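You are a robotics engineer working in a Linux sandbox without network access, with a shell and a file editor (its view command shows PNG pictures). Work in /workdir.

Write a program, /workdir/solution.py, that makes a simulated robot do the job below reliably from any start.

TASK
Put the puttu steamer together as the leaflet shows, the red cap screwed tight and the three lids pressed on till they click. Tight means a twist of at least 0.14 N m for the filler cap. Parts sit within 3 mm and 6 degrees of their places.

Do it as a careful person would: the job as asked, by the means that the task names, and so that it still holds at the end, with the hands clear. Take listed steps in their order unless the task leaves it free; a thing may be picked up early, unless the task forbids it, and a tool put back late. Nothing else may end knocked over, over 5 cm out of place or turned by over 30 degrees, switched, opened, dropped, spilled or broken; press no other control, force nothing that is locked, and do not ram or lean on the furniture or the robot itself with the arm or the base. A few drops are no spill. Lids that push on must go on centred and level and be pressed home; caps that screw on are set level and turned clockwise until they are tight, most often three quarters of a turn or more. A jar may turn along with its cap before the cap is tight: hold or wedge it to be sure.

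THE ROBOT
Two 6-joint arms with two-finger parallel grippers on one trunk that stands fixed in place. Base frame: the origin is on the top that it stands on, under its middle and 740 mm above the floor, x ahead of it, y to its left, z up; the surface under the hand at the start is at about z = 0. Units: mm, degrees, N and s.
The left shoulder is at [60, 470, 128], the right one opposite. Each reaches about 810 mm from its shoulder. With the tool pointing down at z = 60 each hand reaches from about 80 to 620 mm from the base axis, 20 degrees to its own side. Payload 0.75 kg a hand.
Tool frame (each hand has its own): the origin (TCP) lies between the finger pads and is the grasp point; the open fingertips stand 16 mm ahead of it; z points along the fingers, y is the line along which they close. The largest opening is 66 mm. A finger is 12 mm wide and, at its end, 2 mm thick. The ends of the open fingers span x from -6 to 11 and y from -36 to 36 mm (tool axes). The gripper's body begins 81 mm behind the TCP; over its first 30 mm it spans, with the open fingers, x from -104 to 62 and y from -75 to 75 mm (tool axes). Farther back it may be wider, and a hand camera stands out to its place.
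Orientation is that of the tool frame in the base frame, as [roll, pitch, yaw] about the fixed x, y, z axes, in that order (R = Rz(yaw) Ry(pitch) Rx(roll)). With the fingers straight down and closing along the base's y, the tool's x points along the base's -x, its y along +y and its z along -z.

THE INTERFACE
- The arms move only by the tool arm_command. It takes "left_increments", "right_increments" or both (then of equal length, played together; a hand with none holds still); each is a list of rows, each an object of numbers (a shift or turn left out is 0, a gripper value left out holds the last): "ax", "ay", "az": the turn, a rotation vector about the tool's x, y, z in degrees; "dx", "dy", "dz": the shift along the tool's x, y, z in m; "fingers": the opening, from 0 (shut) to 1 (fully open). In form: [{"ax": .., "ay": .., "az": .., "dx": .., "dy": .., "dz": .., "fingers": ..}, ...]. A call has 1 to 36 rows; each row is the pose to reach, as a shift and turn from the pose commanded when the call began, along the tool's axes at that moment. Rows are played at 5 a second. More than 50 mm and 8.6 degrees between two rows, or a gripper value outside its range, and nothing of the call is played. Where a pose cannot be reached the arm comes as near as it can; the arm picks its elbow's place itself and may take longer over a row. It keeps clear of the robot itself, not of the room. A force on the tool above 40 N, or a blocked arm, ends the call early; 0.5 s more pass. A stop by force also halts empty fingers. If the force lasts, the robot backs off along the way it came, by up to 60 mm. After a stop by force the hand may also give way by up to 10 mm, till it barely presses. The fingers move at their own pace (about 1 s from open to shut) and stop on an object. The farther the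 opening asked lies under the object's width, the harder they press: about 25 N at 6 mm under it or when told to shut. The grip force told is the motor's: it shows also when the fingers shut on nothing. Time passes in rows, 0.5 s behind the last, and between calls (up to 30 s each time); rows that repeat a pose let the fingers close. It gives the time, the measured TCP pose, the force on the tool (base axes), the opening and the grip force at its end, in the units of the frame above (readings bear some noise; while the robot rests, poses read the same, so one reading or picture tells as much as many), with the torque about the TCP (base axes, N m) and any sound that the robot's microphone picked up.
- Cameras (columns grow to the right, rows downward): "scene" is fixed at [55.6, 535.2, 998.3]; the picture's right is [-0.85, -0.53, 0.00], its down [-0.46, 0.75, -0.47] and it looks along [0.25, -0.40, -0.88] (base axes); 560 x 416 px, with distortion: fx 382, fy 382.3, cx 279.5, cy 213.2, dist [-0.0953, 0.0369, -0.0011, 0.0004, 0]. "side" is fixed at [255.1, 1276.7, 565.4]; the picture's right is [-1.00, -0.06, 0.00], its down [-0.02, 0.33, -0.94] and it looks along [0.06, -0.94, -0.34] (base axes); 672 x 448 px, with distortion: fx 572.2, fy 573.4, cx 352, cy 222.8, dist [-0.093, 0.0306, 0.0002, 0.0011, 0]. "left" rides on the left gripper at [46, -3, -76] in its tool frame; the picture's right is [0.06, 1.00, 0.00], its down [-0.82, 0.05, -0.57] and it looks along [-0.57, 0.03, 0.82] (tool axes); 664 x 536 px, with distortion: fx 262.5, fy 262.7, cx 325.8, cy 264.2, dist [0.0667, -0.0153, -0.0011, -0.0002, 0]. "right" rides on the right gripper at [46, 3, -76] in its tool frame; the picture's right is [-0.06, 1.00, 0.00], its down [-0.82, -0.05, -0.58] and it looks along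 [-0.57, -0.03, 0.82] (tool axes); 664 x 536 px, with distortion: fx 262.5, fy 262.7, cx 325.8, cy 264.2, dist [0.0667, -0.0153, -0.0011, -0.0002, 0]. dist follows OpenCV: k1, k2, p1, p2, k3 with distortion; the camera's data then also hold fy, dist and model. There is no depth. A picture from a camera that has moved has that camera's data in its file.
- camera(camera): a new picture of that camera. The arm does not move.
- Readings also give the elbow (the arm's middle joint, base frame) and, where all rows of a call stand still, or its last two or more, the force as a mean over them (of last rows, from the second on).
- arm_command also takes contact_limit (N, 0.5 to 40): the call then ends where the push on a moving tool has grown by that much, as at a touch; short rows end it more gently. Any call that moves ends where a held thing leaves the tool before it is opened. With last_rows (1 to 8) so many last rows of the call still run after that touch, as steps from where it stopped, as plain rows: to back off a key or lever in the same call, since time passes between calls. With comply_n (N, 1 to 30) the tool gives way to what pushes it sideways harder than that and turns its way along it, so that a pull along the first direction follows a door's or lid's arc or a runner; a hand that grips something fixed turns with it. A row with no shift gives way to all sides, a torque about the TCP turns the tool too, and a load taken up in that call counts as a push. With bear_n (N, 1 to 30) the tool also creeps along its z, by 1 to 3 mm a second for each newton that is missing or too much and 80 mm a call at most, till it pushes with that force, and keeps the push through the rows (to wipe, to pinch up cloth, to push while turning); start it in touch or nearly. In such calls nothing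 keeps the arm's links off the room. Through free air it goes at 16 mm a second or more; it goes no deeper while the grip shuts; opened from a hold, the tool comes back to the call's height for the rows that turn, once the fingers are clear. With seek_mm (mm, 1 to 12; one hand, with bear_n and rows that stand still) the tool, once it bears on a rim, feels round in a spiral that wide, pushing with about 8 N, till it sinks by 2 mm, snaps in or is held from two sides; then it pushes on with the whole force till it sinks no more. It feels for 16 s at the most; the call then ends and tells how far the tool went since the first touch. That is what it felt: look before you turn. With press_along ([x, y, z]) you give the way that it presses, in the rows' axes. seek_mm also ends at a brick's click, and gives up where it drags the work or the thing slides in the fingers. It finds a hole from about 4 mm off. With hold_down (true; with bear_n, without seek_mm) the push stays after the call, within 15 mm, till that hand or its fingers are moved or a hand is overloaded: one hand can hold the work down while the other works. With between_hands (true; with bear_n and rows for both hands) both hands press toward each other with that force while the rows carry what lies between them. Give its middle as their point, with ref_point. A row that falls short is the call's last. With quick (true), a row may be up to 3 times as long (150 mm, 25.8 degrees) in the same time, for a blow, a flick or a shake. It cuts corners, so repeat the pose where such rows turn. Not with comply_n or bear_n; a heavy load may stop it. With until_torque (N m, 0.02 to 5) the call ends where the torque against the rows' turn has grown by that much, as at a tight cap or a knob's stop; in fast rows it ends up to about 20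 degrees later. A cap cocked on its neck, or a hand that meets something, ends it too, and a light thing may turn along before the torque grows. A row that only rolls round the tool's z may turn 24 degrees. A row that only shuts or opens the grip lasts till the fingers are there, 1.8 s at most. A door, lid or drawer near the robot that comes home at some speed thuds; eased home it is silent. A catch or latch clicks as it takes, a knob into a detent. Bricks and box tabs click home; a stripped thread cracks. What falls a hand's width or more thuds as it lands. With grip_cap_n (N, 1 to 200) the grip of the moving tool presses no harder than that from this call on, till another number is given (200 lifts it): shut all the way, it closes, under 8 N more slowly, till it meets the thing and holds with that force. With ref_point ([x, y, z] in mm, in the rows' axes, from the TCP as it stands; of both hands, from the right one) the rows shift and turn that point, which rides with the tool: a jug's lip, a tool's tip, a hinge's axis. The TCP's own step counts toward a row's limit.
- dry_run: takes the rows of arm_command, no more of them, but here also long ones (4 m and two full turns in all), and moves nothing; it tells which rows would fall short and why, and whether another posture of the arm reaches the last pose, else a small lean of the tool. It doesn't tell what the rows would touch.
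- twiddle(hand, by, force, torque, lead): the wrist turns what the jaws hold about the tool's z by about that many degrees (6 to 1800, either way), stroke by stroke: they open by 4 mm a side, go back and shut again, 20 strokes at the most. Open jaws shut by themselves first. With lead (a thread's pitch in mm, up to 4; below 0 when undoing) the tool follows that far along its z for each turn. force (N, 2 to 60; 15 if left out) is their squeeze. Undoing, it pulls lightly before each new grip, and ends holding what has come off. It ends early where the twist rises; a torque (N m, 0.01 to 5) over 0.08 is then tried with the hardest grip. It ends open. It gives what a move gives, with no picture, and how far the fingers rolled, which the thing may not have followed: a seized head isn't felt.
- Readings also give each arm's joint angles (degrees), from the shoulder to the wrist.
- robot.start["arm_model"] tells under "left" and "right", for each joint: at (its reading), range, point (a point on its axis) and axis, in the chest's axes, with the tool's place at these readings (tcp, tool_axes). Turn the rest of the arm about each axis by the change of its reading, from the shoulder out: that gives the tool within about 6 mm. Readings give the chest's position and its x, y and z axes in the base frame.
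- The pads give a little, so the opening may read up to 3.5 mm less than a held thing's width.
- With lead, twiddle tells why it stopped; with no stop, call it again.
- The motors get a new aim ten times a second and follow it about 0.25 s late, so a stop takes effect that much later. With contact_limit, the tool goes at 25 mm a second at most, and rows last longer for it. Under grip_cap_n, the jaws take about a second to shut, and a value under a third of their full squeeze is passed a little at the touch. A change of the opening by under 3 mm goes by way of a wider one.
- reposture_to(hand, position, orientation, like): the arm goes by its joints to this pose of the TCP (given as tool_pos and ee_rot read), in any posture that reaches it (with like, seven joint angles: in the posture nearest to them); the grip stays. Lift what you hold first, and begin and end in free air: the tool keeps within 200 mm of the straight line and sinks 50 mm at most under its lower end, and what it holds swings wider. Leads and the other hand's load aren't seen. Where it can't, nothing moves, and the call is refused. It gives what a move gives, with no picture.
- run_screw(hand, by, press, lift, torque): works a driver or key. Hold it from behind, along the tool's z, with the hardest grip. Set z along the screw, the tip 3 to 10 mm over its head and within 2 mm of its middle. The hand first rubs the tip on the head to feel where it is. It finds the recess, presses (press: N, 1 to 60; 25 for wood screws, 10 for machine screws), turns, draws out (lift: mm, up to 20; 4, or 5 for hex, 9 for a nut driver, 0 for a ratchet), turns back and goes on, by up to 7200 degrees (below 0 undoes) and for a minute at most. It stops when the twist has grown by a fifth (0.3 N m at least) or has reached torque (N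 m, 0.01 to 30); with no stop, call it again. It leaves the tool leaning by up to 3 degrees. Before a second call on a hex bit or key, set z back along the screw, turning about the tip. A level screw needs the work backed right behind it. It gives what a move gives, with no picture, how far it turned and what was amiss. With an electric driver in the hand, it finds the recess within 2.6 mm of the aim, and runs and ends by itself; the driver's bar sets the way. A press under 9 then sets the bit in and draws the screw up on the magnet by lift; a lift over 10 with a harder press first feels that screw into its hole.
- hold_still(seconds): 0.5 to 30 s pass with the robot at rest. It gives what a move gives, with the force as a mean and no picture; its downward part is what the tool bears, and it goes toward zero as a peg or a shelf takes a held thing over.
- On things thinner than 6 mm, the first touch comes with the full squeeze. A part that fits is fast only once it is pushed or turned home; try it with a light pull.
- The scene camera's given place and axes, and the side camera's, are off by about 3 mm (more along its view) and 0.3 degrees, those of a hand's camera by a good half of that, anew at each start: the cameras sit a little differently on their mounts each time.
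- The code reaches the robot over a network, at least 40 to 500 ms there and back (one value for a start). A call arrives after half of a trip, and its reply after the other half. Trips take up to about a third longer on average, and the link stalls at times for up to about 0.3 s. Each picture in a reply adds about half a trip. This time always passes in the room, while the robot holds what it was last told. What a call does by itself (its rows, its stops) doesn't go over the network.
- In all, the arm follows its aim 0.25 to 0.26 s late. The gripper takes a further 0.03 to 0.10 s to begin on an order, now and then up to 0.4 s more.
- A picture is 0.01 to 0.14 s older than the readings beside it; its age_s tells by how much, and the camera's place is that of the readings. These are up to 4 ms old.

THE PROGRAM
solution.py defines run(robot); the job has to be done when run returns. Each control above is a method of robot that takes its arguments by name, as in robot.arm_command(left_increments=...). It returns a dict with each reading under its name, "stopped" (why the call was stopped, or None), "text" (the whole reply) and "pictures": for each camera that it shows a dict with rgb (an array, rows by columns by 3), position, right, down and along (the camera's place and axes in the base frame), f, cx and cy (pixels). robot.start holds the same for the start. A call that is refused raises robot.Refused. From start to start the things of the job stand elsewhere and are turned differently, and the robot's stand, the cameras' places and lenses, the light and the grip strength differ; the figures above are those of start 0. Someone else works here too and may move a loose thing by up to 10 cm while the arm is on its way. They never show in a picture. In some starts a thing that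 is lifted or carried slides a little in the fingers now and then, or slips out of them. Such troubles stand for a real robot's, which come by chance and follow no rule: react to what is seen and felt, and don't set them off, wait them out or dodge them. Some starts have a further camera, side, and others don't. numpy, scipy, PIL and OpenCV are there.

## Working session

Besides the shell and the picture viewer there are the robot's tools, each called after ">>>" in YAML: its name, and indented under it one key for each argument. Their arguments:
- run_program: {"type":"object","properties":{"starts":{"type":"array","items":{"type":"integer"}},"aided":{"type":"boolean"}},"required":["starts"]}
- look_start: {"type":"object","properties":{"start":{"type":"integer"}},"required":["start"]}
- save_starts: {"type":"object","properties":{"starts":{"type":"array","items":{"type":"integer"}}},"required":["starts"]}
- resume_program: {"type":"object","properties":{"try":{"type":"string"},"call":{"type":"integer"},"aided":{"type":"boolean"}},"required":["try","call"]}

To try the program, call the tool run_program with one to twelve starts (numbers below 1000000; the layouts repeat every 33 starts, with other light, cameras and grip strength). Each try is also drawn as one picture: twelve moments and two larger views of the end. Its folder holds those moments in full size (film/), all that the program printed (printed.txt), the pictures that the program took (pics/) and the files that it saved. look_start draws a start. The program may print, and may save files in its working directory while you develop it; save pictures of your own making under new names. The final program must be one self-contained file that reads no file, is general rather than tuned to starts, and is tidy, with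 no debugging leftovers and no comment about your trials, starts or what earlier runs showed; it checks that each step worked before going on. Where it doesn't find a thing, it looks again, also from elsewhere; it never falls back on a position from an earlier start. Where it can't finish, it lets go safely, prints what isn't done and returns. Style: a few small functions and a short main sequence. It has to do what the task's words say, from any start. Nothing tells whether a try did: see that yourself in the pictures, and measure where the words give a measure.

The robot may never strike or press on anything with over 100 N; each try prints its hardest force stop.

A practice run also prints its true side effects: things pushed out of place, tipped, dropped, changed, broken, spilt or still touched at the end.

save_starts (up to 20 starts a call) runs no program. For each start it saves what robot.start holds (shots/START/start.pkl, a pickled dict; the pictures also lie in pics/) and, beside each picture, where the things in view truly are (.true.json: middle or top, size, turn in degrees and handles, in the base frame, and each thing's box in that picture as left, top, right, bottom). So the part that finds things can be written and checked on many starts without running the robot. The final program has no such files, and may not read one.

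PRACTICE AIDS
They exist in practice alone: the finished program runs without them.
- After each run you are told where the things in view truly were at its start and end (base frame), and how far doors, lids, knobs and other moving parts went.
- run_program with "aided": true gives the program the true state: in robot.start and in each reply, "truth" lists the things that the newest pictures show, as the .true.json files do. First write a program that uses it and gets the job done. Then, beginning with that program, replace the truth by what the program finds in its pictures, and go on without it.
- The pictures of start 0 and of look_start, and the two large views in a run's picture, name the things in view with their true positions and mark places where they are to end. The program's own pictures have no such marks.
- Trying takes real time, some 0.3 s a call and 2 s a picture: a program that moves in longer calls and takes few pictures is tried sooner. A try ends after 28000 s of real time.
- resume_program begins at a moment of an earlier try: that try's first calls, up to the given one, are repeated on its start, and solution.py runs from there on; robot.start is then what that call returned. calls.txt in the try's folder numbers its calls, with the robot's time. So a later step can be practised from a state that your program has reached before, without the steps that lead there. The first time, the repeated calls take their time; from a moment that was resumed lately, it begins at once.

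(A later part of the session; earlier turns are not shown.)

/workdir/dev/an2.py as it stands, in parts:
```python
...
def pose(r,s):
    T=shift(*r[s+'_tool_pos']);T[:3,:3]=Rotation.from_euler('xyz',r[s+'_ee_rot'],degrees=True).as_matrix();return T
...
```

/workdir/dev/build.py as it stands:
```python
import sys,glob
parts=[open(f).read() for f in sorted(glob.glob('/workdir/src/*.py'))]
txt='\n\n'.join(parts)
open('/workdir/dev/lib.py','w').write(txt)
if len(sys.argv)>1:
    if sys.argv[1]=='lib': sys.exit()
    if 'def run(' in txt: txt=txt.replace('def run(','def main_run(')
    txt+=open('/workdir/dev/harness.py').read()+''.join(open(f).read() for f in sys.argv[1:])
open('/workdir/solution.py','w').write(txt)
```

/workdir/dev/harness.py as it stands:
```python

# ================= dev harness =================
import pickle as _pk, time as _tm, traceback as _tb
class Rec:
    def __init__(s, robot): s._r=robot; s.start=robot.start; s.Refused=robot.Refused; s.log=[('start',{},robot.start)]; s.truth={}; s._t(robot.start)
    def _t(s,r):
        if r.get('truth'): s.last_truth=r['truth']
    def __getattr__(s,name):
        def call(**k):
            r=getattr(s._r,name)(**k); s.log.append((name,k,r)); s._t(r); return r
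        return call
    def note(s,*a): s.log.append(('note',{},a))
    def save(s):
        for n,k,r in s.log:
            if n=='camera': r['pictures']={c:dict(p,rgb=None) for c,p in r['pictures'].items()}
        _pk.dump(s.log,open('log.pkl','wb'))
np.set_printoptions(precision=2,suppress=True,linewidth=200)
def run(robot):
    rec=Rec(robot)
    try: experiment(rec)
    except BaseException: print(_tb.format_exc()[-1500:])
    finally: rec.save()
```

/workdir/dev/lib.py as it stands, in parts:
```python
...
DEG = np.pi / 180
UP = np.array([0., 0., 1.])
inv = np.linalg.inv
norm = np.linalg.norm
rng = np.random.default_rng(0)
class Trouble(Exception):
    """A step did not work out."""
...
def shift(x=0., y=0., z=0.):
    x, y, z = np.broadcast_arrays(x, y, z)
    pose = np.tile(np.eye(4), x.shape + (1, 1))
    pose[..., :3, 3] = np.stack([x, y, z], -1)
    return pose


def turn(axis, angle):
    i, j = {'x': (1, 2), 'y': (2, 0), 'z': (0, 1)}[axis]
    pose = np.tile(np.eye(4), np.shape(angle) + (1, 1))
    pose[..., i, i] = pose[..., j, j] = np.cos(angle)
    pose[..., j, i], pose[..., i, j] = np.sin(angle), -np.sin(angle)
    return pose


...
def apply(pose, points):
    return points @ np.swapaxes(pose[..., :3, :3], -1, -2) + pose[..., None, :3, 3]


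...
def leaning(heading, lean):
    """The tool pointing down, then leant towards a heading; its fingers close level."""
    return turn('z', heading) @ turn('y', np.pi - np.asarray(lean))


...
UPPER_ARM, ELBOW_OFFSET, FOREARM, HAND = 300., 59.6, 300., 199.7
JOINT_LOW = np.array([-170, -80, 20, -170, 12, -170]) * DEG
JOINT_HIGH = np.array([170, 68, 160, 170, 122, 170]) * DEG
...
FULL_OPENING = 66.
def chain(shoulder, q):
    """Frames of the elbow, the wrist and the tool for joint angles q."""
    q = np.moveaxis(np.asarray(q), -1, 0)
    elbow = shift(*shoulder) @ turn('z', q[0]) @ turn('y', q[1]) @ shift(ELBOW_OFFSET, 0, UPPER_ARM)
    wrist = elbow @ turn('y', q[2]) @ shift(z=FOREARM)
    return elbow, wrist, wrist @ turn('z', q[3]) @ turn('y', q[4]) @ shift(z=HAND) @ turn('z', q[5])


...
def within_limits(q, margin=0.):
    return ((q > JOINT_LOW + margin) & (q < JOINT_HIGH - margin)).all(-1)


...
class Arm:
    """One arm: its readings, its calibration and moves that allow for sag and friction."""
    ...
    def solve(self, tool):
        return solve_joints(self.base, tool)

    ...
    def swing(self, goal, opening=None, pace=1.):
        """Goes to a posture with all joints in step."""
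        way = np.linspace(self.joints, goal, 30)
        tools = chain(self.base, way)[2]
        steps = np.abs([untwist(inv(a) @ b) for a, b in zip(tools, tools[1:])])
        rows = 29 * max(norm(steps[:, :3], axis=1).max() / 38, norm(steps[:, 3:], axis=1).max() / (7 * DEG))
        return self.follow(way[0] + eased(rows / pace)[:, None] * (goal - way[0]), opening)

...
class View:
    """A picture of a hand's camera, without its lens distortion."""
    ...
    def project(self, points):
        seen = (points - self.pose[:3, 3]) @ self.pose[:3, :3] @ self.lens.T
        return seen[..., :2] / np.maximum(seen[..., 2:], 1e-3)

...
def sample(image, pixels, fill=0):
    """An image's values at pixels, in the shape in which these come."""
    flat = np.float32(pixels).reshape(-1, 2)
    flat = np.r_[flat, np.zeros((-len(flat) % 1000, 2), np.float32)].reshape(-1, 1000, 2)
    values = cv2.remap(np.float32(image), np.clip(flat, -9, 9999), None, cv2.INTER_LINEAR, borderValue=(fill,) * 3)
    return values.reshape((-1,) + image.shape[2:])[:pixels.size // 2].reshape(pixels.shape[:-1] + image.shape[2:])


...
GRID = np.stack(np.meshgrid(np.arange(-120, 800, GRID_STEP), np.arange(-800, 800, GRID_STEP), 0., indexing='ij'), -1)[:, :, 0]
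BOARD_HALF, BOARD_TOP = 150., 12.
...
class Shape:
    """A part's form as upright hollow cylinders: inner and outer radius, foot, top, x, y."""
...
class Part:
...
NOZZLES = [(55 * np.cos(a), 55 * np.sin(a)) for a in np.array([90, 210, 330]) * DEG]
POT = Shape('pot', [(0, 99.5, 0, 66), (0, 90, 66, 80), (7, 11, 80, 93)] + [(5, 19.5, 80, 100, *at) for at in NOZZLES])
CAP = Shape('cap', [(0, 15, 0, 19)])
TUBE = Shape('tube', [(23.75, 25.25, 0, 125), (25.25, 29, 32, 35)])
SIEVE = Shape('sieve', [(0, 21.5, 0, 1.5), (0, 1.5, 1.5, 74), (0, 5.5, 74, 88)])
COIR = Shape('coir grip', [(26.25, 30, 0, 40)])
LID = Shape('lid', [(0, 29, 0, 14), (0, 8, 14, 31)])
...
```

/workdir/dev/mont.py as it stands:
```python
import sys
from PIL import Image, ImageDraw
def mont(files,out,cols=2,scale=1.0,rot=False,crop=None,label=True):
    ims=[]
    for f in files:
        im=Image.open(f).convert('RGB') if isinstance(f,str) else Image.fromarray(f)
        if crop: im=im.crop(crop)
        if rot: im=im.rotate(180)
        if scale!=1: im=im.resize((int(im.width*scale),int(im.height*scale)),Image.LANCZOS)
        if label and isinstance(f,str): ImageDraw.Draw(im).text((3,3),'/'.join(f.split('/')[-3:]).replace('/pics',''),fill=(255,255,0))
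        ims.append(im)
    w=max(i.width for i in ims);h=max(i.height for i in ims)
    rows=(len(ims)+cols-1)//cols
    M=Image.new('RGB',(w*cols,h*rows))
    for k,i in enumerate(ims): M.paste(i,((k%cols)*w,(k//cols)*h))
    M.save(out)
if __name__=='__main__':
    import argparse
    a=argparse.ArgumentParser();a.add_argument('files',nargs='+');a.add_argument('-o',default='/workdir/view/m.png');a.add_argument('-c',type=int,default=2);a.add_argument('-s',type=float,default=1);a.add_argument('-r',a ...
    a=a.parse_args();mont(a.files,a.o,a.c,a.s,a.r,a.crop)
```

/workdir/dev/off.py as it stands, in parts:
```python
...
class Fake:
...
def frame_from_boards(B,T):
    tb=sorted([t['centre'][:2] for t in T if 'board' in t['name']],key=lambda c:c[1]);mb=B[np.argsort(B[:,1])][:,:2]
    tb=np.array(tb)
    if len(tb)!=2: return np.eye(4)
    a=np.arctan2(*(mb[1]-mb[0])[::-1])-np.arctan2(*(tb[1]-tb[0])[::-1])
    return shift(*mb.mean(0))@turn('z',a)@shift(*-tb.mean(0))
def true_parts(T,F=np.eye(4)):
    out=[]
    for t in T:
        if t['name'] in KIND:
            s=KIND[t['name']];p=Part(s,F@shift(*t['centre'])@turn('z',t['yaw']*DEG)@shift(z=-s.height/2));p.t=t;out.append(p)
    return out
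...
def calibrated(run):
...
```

View /workdir/view/a.png

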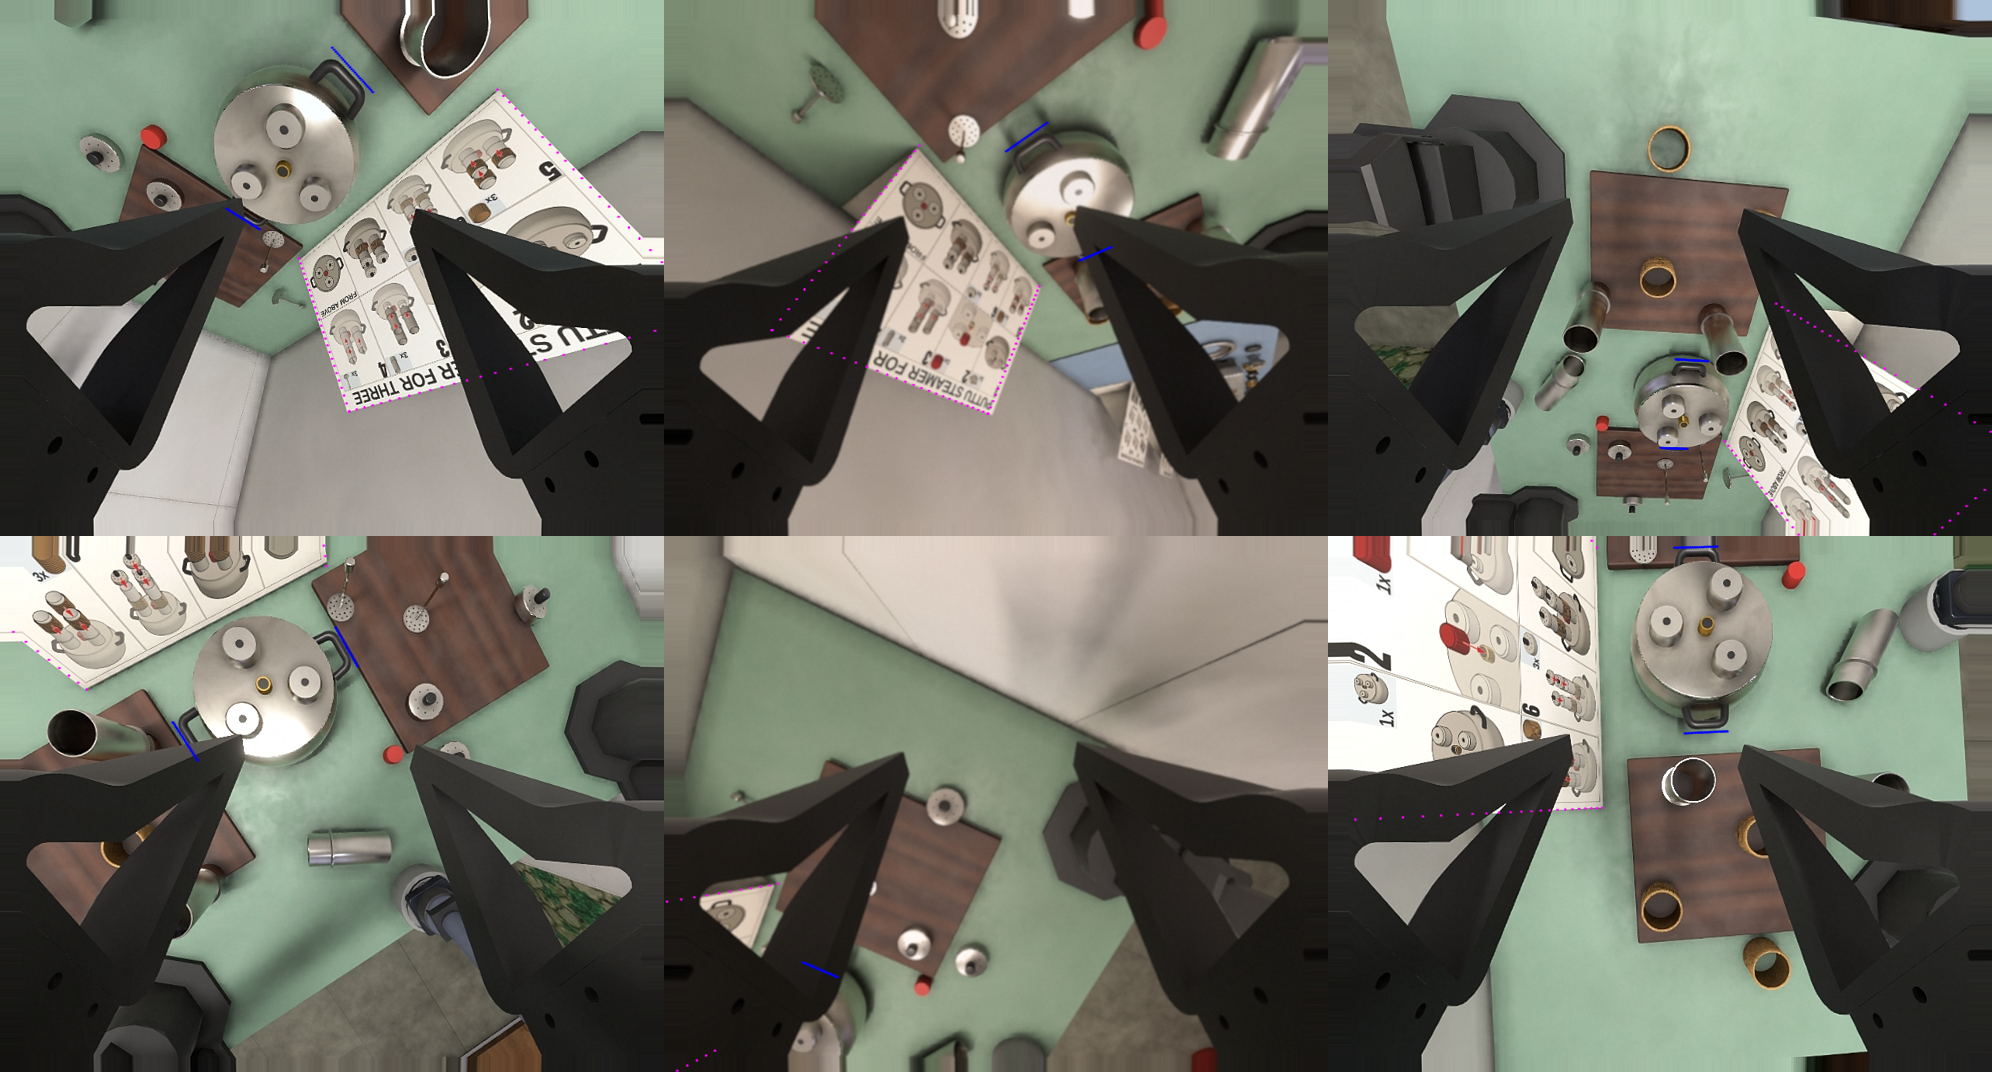

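```bash
cd /workdir
cat > src/d_bench.py <<'EOF'
# ---------------------------------------------------------------- the bench and the ways across it

PARK = np.array([0, -22, 90, 0, 112, 0]) * DEG
SURVEY = np.array([(1, -42, 111, -28, 92, -126), (5, 12, 64, -15, 88, -138), (-13, 22, 46, -33, 105, -106),
                   (-57, 21, 44, -32, 103, -116), (-41, 20, 41, -2, 110, 13), (-72, -10, 86, 31, 115, 75),
                   (-72, 2, 71, 20, 79, 145), (-14, -30, 102, 26, 102, 107), (-3, -20, 88, 15, 112, 92),
                   (-4, 20, 42, 8, 109, 142)]) * DEG
STAND = Part(Shape('stand', [(0, 55, 0, 110), (0, 40, 110, 900, -20, 0)]
                   + [(0, r, 0, h, 60, y) for y in (470, -470) for r, h in ((112, 25), (80, 170))]), np.eye(4))
HANDLES = Shape('handles', [(0, 42, 40, 62, x, 0) for x in (95, -95)])
LEAFLET_HEIGHT, LEAFLET_SLANT = 265., 30 * DEG


def hand_spheres(opening):
    """Spheres in the tool frame that enclose the hand: x, y, z, radius."""
    fingers = [(x, side * (opening / 2 + y), 16 - back, .04 * back) for back in (0, 8, 17, 28, 41, 55, 70) for side in (1, -1)
               for x in (7.2 + .37 * back, -1.5 - .37 * back) for y in (.08 * back, 3 + .29 * back)]
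    carriages = [(x, side * (opening / 2 + 20), -74, 22) for x in (-12, 12) for side in (1, -1)]
    rail = [(x, y, -99, 24) for x in (-20, 12) for y in (-57, -20, 20, 57)]
    return np.array(fingers + carriages + rail + [(51, 0, -88, 17), (-80, 0, -116, 33), (-45, 0, -130, 28),
                                                  (0, 0, -150, 38), (0, 0, -200, 42)])


def part_spheres(part):
    """Small spheres on a part's skin."""
    angles = np.arange(8) * np.pi / 4
    points = [(radius * np.cos(a), radius * np.sin(a), z) for _, radius, foot, top, _, _ in part.shape.solids
              for z in np.arange(foot, top + 1, (top - foot) / np.ceil((top - foot) / 25)) for a in angles[:1 + 7 * (radius > 3)]]
    return np.c_[apply(part.pose, np.array(points)), np.zeros(len(points))]


def distance_to(part, points):
    local, solids = apply(inv(part.pose), points)[:, None], part.shape.solids
    radial = norm(local[..., :2] - solids[:, 4:], axis=-1) - solids[:, 1]
    axial = np.maximum(solids[:, 2] - local[..., 2], local[..., 2] - solids[:, 3])
    return (np.hypot(np.maximum(radial, 0), np.maximum(axial, 0)) + np.minimum(np.maximum(radial, axial), 0)).min(1)


class Bench:
    """The two arms and all that is known of the table before them."""

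    def __init__(self, robot):
        self.robot = robot
        self.arms = [Arm(robot, 'left'), Arm(robot, 'right')]
        self.parts = []

    def look(self, arm):
        view = View(arm, self.robot.camera(camera=arm.side)['pictures'][arm.side])
        arm.motors = view.motors
        return view

    def survey(self, arm):
        """Views of this arm's half of the table, from high above it."""
        views, side = [], np.sign(arm.shoulder[1])
        for posture in SURVEY * [side, 1, 1, side, 1, side]:
            arm.swing(posture)
            views.append(self.look(arm))
        arm.swing(PARK)
        return views

    def on_board(self, points):
        """How far points lie beside the nearest board; negative on it."""
        return np.min([(np.abs(apply(inv(shift(x, y) @ turn('z', yaw)), points)[..., :2])
                        - BOARD_HALF - [stretch, -stretch]).max(-1) for x, y, yaw, stretch in self.boards], 0)

    def ground(self, points):
        """The points of the table or a board that lie under these."""
        return points * [1, 1, 0] + (self.on_board(points) < 0)[..., None] * BOARD_TOP * UP

    def bareness(self, views):
        """For each grid cell, the share of views that show bare table or board there, and how well it was seen."""
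        cells, bare, seen = self.ground(GRID), 0, 0
        for view in views:
            pixels, way = view.project(cells), cells - view.pose[:3, 3]
            weight = sample(view.free, pixels) * np.clip(1.5 + norm(way[..., :2], axis=-1) / way[..., 2], 0, 1)
            green, brown = (sample(mask, pixels) for mask in view.ground())
            bare, seen = bare + weight * np.where(cells[..., 2] > 0, brown, green), seen + weight
        return bare / (seen + 1e-6), seen

    def measure_room(self, views):
        """Finds the table's edges, at two of which stand walls, and the leaflet."""
        bare = self.bareness(views)[0] > .25
        xs, ys = GRID[:, 0, 0], GRID[0, :, 1]
        self.near, self.far = xs[bare.mean(1) > .25][[0, -1]]
        self.right, self.left = ys[bare.mean(0) > .25][[0, -1]]
        runs, _ = ndimage.label((bare[np.abs(xs - self.far + 140) < 30].mean(0) < .2) & (ys > self.right) & (ys < self.left))
        covered = runs == np.bincount(runs[runs > 0]).argmax()
        fronts = [xs[column & (xs < self.far - 100)].max(initial=0) for column in bare.T[covered]]
        self.leaflet = np.percentile(fronts, 75) - 5, ys[covered].mean(), np.ptp(ys[covered]) / 2 + 8

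    def distances(self, points, skip=()):
        """How far points are from the nearest obstacle."""
        flat = points.reshape(-1, 3)
        x, y, z = flat.T
        front, middle, half = self.leaflet
        leaflet = np.max([(front - x) * np.cos(LEAFLET_SLANT) + z * np.sin(LEAFLET_SLANT), np.abs(y - middle) - half,
                          z - LEAFLET_HEIGHT], 0)
        gaps = np.min([z, self.far - x, y - self.right, leaflet, np.maximum(self.on_board(flat), z - BOARD_TOP),
                       distance_to(STAND, flat)], 0)
        for part in self.parts + [Part(HANDLES, p.pose) for p in self.parts if p.shape is POT]:
            if part not in skip:
                near = ((flat - part.middle) ** 2).sum(1) < (part.shape.radius + part.shape.height / 2 + 100) ** 2
                gaps[near] = np.minimum(gaps[near], distance_to(part, flat[near]))
        return gaps.reshape(points.shape[:-1])

    def gaps(self, arm, postures, spheres, skip=()):
        """For each posture, the room around the arm's links and around spheres that ride with the tool."""
        elbow, wrist, tool = chain(arm.base, postures)
        points = np.concatenate([apply(tool, spheres[:, :3]), apply(elbow, np.array([[-ELBOW_OFFSET, 0, 0]])),
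                                 apply(wrist, np.outer([0, -75, -150, -225], UP))], -2)
        return self.distances(points, skip) - np.r_[spheres[:, 3], 52, 42, 42, 42, 42]

    def travel(self, arm, goal, opening=None):
        """Takes the arm and what it holds to a posture, round all that is in the way."""
        spheres = hand_spheres(max(arm.opening, opening or 0))
        if arm.held:
            spheres = np.r_[spheres, part_spheres(arm.held)]
        start, ends = arm.joints, self.gaps(arm, np.array([arm.joints, goal]), spheres)

        def clear(stops):
            way = np.concatenate([np.linspace(a, b, 4 + int(np.abs(b - a).max() / (2 * DEG))) for a, b in zip(stops, stops[1:])])
            tools = chain(arm.base, way)[2][:, :3, 3]
            apart = norm(tools[:, None] - tools[[0, -1]], axis=-1)
            needed = np.minimum((ends - 3 + .2 * apart[..., None]).min(1), 25)
            high = np.minimum(tools[[0, -1], 2] - 10 + .5 * apart, 200 + 1.2 * (arm.held.shape.height if arm.held else 0) / 2).min(1)
            return (self.gaps(arm, way, spheres) > needed).all() and (tools[:, 2] > high).all()

        def raised(posture):
            lifts = rng.uniform([0, -30, -30, 0, -15, 0], [0, 0, 15, 0, 25, 0], (40, 6)) * DEG * rng.uniform(.3, 1.5, (40, 1))
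            return [q for q in posture + lifts if within_limits(q)] or [posture]

        routes = [[start, goal]] + [[start, q, goal] for at in (0, .5, 1) for q in raised(start + at * (goal - start))]
        routes += [[start, a, b, goal] for _ in range(3) for a, b in zip(raised(start), raised(goal))]
        routes += [[start, a, PARK, b, goal] for a, b in zip(raised(start), raised(goal))]
        route = next(filter(clear, sorted(routes, key=lambda stops: norm(np.diff(stops, axis=0), axis=1).sum() + .1 * len(stops))), None)
        if route is None:
            raise Trouble('there is no free way')
        for posture in route[1:]:
            if arm.swing(posture, opening):
                raise Trouble('the arm was stopped on its way')
EOF
cat > src/e_plan.py <<'EOF'
# ---------------------------------------------------------------- choosing grips

@dataclass
class Handling:
    """How a kind of part is held and fitted. Heights are those of its foot, in the frame of what it goes onto."""
    width: float        # between the fingers
    holds: tuple        # heights on the part's axis where it may be held
    reach: float        # how far ahead of the TCP the fingers hold it
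    onto: Shape
    entry: float        # where it first touches
    seat: float         # where it belongs
    drops: tuple        # heights above its seat from which it may be let go


HANDLING = {CAP: Handling(30, (12,), 8, POT, 93, 82, (0,)),
            TUBE: Handling(50.5, (62, 80, 100), 4, POT, 100, 81, (0,)),
            SIEVE: Handling(11, (81,), 9, TUBE, 125, 19, (20, 30, 40, 50)),
            COIR: Handling(60, (22,), 5, TUBE, 125, 35, (0, 25, 50, 70)),
            LID: Handling(16, (24,), 10, TUBE, 125, 112, (0,))}
SPINS = np.arange(0, 360, 10) * DEG
PAD_MIDDLE = 2.5
STANDOFF, HOVER = 55., 22.


def strain(bench, arm, steps):
    """How awkward it is to go through steps, each of tool poses and an opening; infinite where it cannot be done."""
    cost = np.zeros(steps[0][0].shape[:-2])
    postures = [arm.solve(tools) for tools, _ in steps]
    for q in postures:
        slack = np.minimum(q - JOINT_LOW, JOINT_HIGH - q) / (np.array([20, 12, 30, 40, 25, 25]) * DEG)
        awkward = (np.maximum(1 - slack, 0) ** 2).sum(-1) * 2 + (q[..., 3] / 1.5) ** 2 + (q[..., 5] / 4) ** 2
        cost += np.where((slack > .25).all(-1) & (np.abs(q - postures[0]) < 1).all(-1), awkward, np.inf) / len(steps)
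    for q, (_, opening) in zip(postures, steps):
        possible = np.isfinite(cost)
        gaps = bench.gaps(arm, q[possible], hand_spheres(opening))
        tight = np.maximum(1 - gaps / 14, 0) ** 2
        cost[possible] += np.where((gaps > .8).all(-1), tight[:, :56].mean(-1) * 3 + tight[:, 56:].max(-1) * 2, np.inf)
    return cost


def open_for(shape):
    return min(HANDLING[shape].width + 22, FULL_OPENING)


def grips(shape):
    """Tool poses in a part's frame by which it can be held, and what speaks against each."""
    handling = HANDLING[shape]
    options = [(height, lean) for height in handling.holds for lean in np.arange(-120, 121, 10) * DEG]
    return (np.array([shift(z=height) @ leaning(0, lean) @ shift(-PAD_MIDDLE, 0, -handling.reach) for height, lean in options]),
            np.array([(lean / .6) ** 2 * (1 if lean > 0 else 1.5) + ((height - handling.holds[-1]) / 40) ** 2 for height, lean in options]))


def spun(pose, grip):
    """Tool poses for grips on a part at a pose, from all round its axis."""
    return pose @ turn('z', SPINS) @ grip[..., None, :, :]


def picking(bench, arm, part, grip):
    tools = spun(part.pose, grip)
    return strain(bench, arm, [(tools, open_for(part.shape)), (tools @ shift(z=-STANDOFF / 2), open_for(part.shape)),
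                               (tools @ shift(z=-STANDOFF), FULL_OPENING), (shift(z=45) @ tools, HANDLING[part.shape].width)])


def placing(bench, arm, shape, grip, goal, rise):
    """The strain of lowering a part by rise to a goal and leaving it there."""
    tools, width = spun(goal, grip), HANDLING[shape].width
    return strain(bench, arm, [(tools, min(width + 10, FULL_OPENING)), (shift(z=rise) @ tools, width), (shift(z=rise / 2) @ tools, width),
                               (tools @ shift(z=-STANDOFF / 2), min(width + 10, FULL_OPENING)),
                               (tools @ shift(z=-STANDOFF), min(width + 10, FULL_OPENING))])
EOF
python3 dev/build.py lib; cat > dev/t_room.py <<'EOF'
from off import *
for run in sys.argv[1:]:
    log,arms,views,T,V,B=calibrated(run)
    b=Bench(Fake(log[0][2]));b.arms=arms;b.boards=B;t=time.time();b.measure_room(V)
    F=frame_from_boards(B,T)
    print(run,b.near,b.far,b.right,b.left,b.leaflet,[t['centre'] for t in T if 'leaf' in t['name']],time.time()-t)
    b.parts=true_parts(T,F);pot=[p for p in b.parts if p.shape is POT][0]
    for p in b.parts:
        if p.shape is TUBE and p.t['tilt']==0:
            G,c=grips(p.shape);t=time.time()
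            pk=picking(b,arms[0],p,G)
            for at in NOZZLES:
                pl=placing(b,arms[0],p.shape,G,pot.pose@shift(*at,81),41)
                tot=pk.min(1)+pl.min(1)+c;k=tot.argmin()
                print(p.middle.round(),'%.2f'%tot[k],G[k,2,3].round(),np.degrees(np.arctan2(G[k,0,2],-G[k,2,2])).round(),arms[0].solve(spun(p.pose,G[k])[pk[k].argmin()])/DEG,arms[0].solve(spun(pot.pose@shift(*at,81),G[k])[pl[k].argmin()])/DEG)
            print(time.time()-t);break
EOF
cd dev; python3 t_room.py 009_start0 009_start2 009_start3 009_start4 2>&1 | grep -v -i Warn
```

```text
009_start0 -54.0 744.0 -695.0 604.0 (np.float64(547.0), np.float64(-66.5), np.float64(216.5)) [[647.0, -62.0, 133.0]] 0.6653456687927246
[377. 430.  63.] 1.19 105.0 30.0 [-10.24 -17.81 138.91  10.04  29.65 -17.37] [-66.37  34.85  51.85  -1.08  63.31   2.16]
[377. 430.  63.] 1.15 105.0 30.0 [-10.24 -17.81 138.91  10.04  29.65 -17.37] [-57.89  28.79  62.14  -0.24  59.08   0.48]
[377. 430.  63.] 0.33 104.0 10.0 [ -6.8   -7.72 124.04  -0.75  53.7    3.89] [-64.34  28.16  58.7   -0.69  83.16   3.98]
1.2687983512878418
009_start2 -48.0 753.0 -593.0 706.0 (np.float64(553.0), np.float64(68.5), np.float64(216.5)) [[646.0, 67.0, 133.0]] 0.6104521751403809
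[437. 254.  75.] 0.60 105.0 20.0 [-29.12   6.11 106.63  -2.62  47.38   7.07] [-46.19  31.94  53.96  -1.27  74.14   3.7 ]
[437. 254.  75.] 0.32 104.0 0.0 [-30.02  17.77  87.71  -0.    74.52   4.74] [-49.87  26.73  60.43   0.    92.83  -0.11]
[437. 254.  75.] 0.57 105.0 20.0 [-29.12   6.11 106.63  -2.62  47.38   7.07] [-55.61  28.3   60.05  -1.49  71.7    4.37]
1.4511466026306152
009_start3 -108.0 693.0 -692.0 607.0 (np.float64(496.0), np.float64(-9.5), np.float64(216.5)) [[599.0, -11.0, 133.0]] 0.6528379917144775
[399. 275.  75.] 1.00 105.0 30.0 [-29.52  -5.96 124.53  -1.33  31.44   2.34] [-58.17  30.14  59.85  -1.    60.03   2.  ]
[399. 275.  75.] 0.33 104.0 10.0 [-29.78   3.85 107.84  -0.23  58.32   1.24] [-63.72  26.57  61.26   0.67  82.18  -3.85]
[399. 275.  75.] 1.00 105.0 30.0 [-29.52  -5.96 124.53  -1.33  31.44   2.34] [-67.01  31.45  57.64  -1.66  60.95   3.31]
1.2701687812805176
009_start4 -54.0 744.0 -692.0 607.0 (np.float64(544.0), np.float64(50.5), np.float64(216.5)) [[643.0, 51.0, 133.0]] 0.638059139251709
[471. 369.  75.] 1.00 105.0 30.0 [-13.34  -0.23 117.74  -1.62  32.51   2.88] [-55.17  32.52  55.71   0.05  61.77  -0.09]
[471. 369.  75.] 0.33 104.0 10.0 [-13.64   9.57 100.07  -0.29  60.36   1.57] [-58.99  27.19  60.14   0.68  82.69  -3.93]
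[471. 369.  75.] 0.99 105.0 30.0 [-13.34  -0.23 117.74  -1.62  32.51   2.88] [-63.93  30.18  59.67  -0.67  60.16   1.33]
1.22115159034729
```

```bash
cd /workdir; ls; ls src dev runs; wc -l src/*.py
```

```text
dev
pics
runs
shots
solution.py
src
start0
view
dev:
a1.py
a2.py
a3.py
an1.py
an2.py
an3.py
an4.py
an5.py
build.py
cal1.py
cal2.py
cal3.py
cal4.py
cal5.py
cal6.py
e1.py
e2.py
e3.py
e4.py
e_survey.py
fing.pkl
fric.py
geo.py
harness.py
kin.py
lib.py
mont.py
off.py
opt_survey.py
prof.py
sfm.py
sfm_005_start1.pkl
sfm_005_start19.pkl
sfm_005_start8.pkl
t_cal.py
t_fing.py
t_fing2.py
t_fit.py
t_leaf.py
t_map.py
t_room.py
tab.py
x0_005_start1.pkl
x0_005_start19.pkl
x0_005_start8.pkl
x1_005_start1.pkl
x1_005_start19.pkl
x1_005_start8.pkl

runs:
003_start2
004_start0
005_start1
005_start19
005_start8
006_start2
006_start3
006_start5
006_start7
007_start3
007_start4
008_start3
008_start4
009_start0
009_start2
009_start3
009_start4

src:
a_arm.py
b_sight.py
c_parts.py
d_bench.py
e_plan.py
  219 src/a_arm.py
  160 src/b_sight.py
  138 src/c_parts.py
  140 src/d_bench.py
   69 src/e_plan.py
  726 total
```

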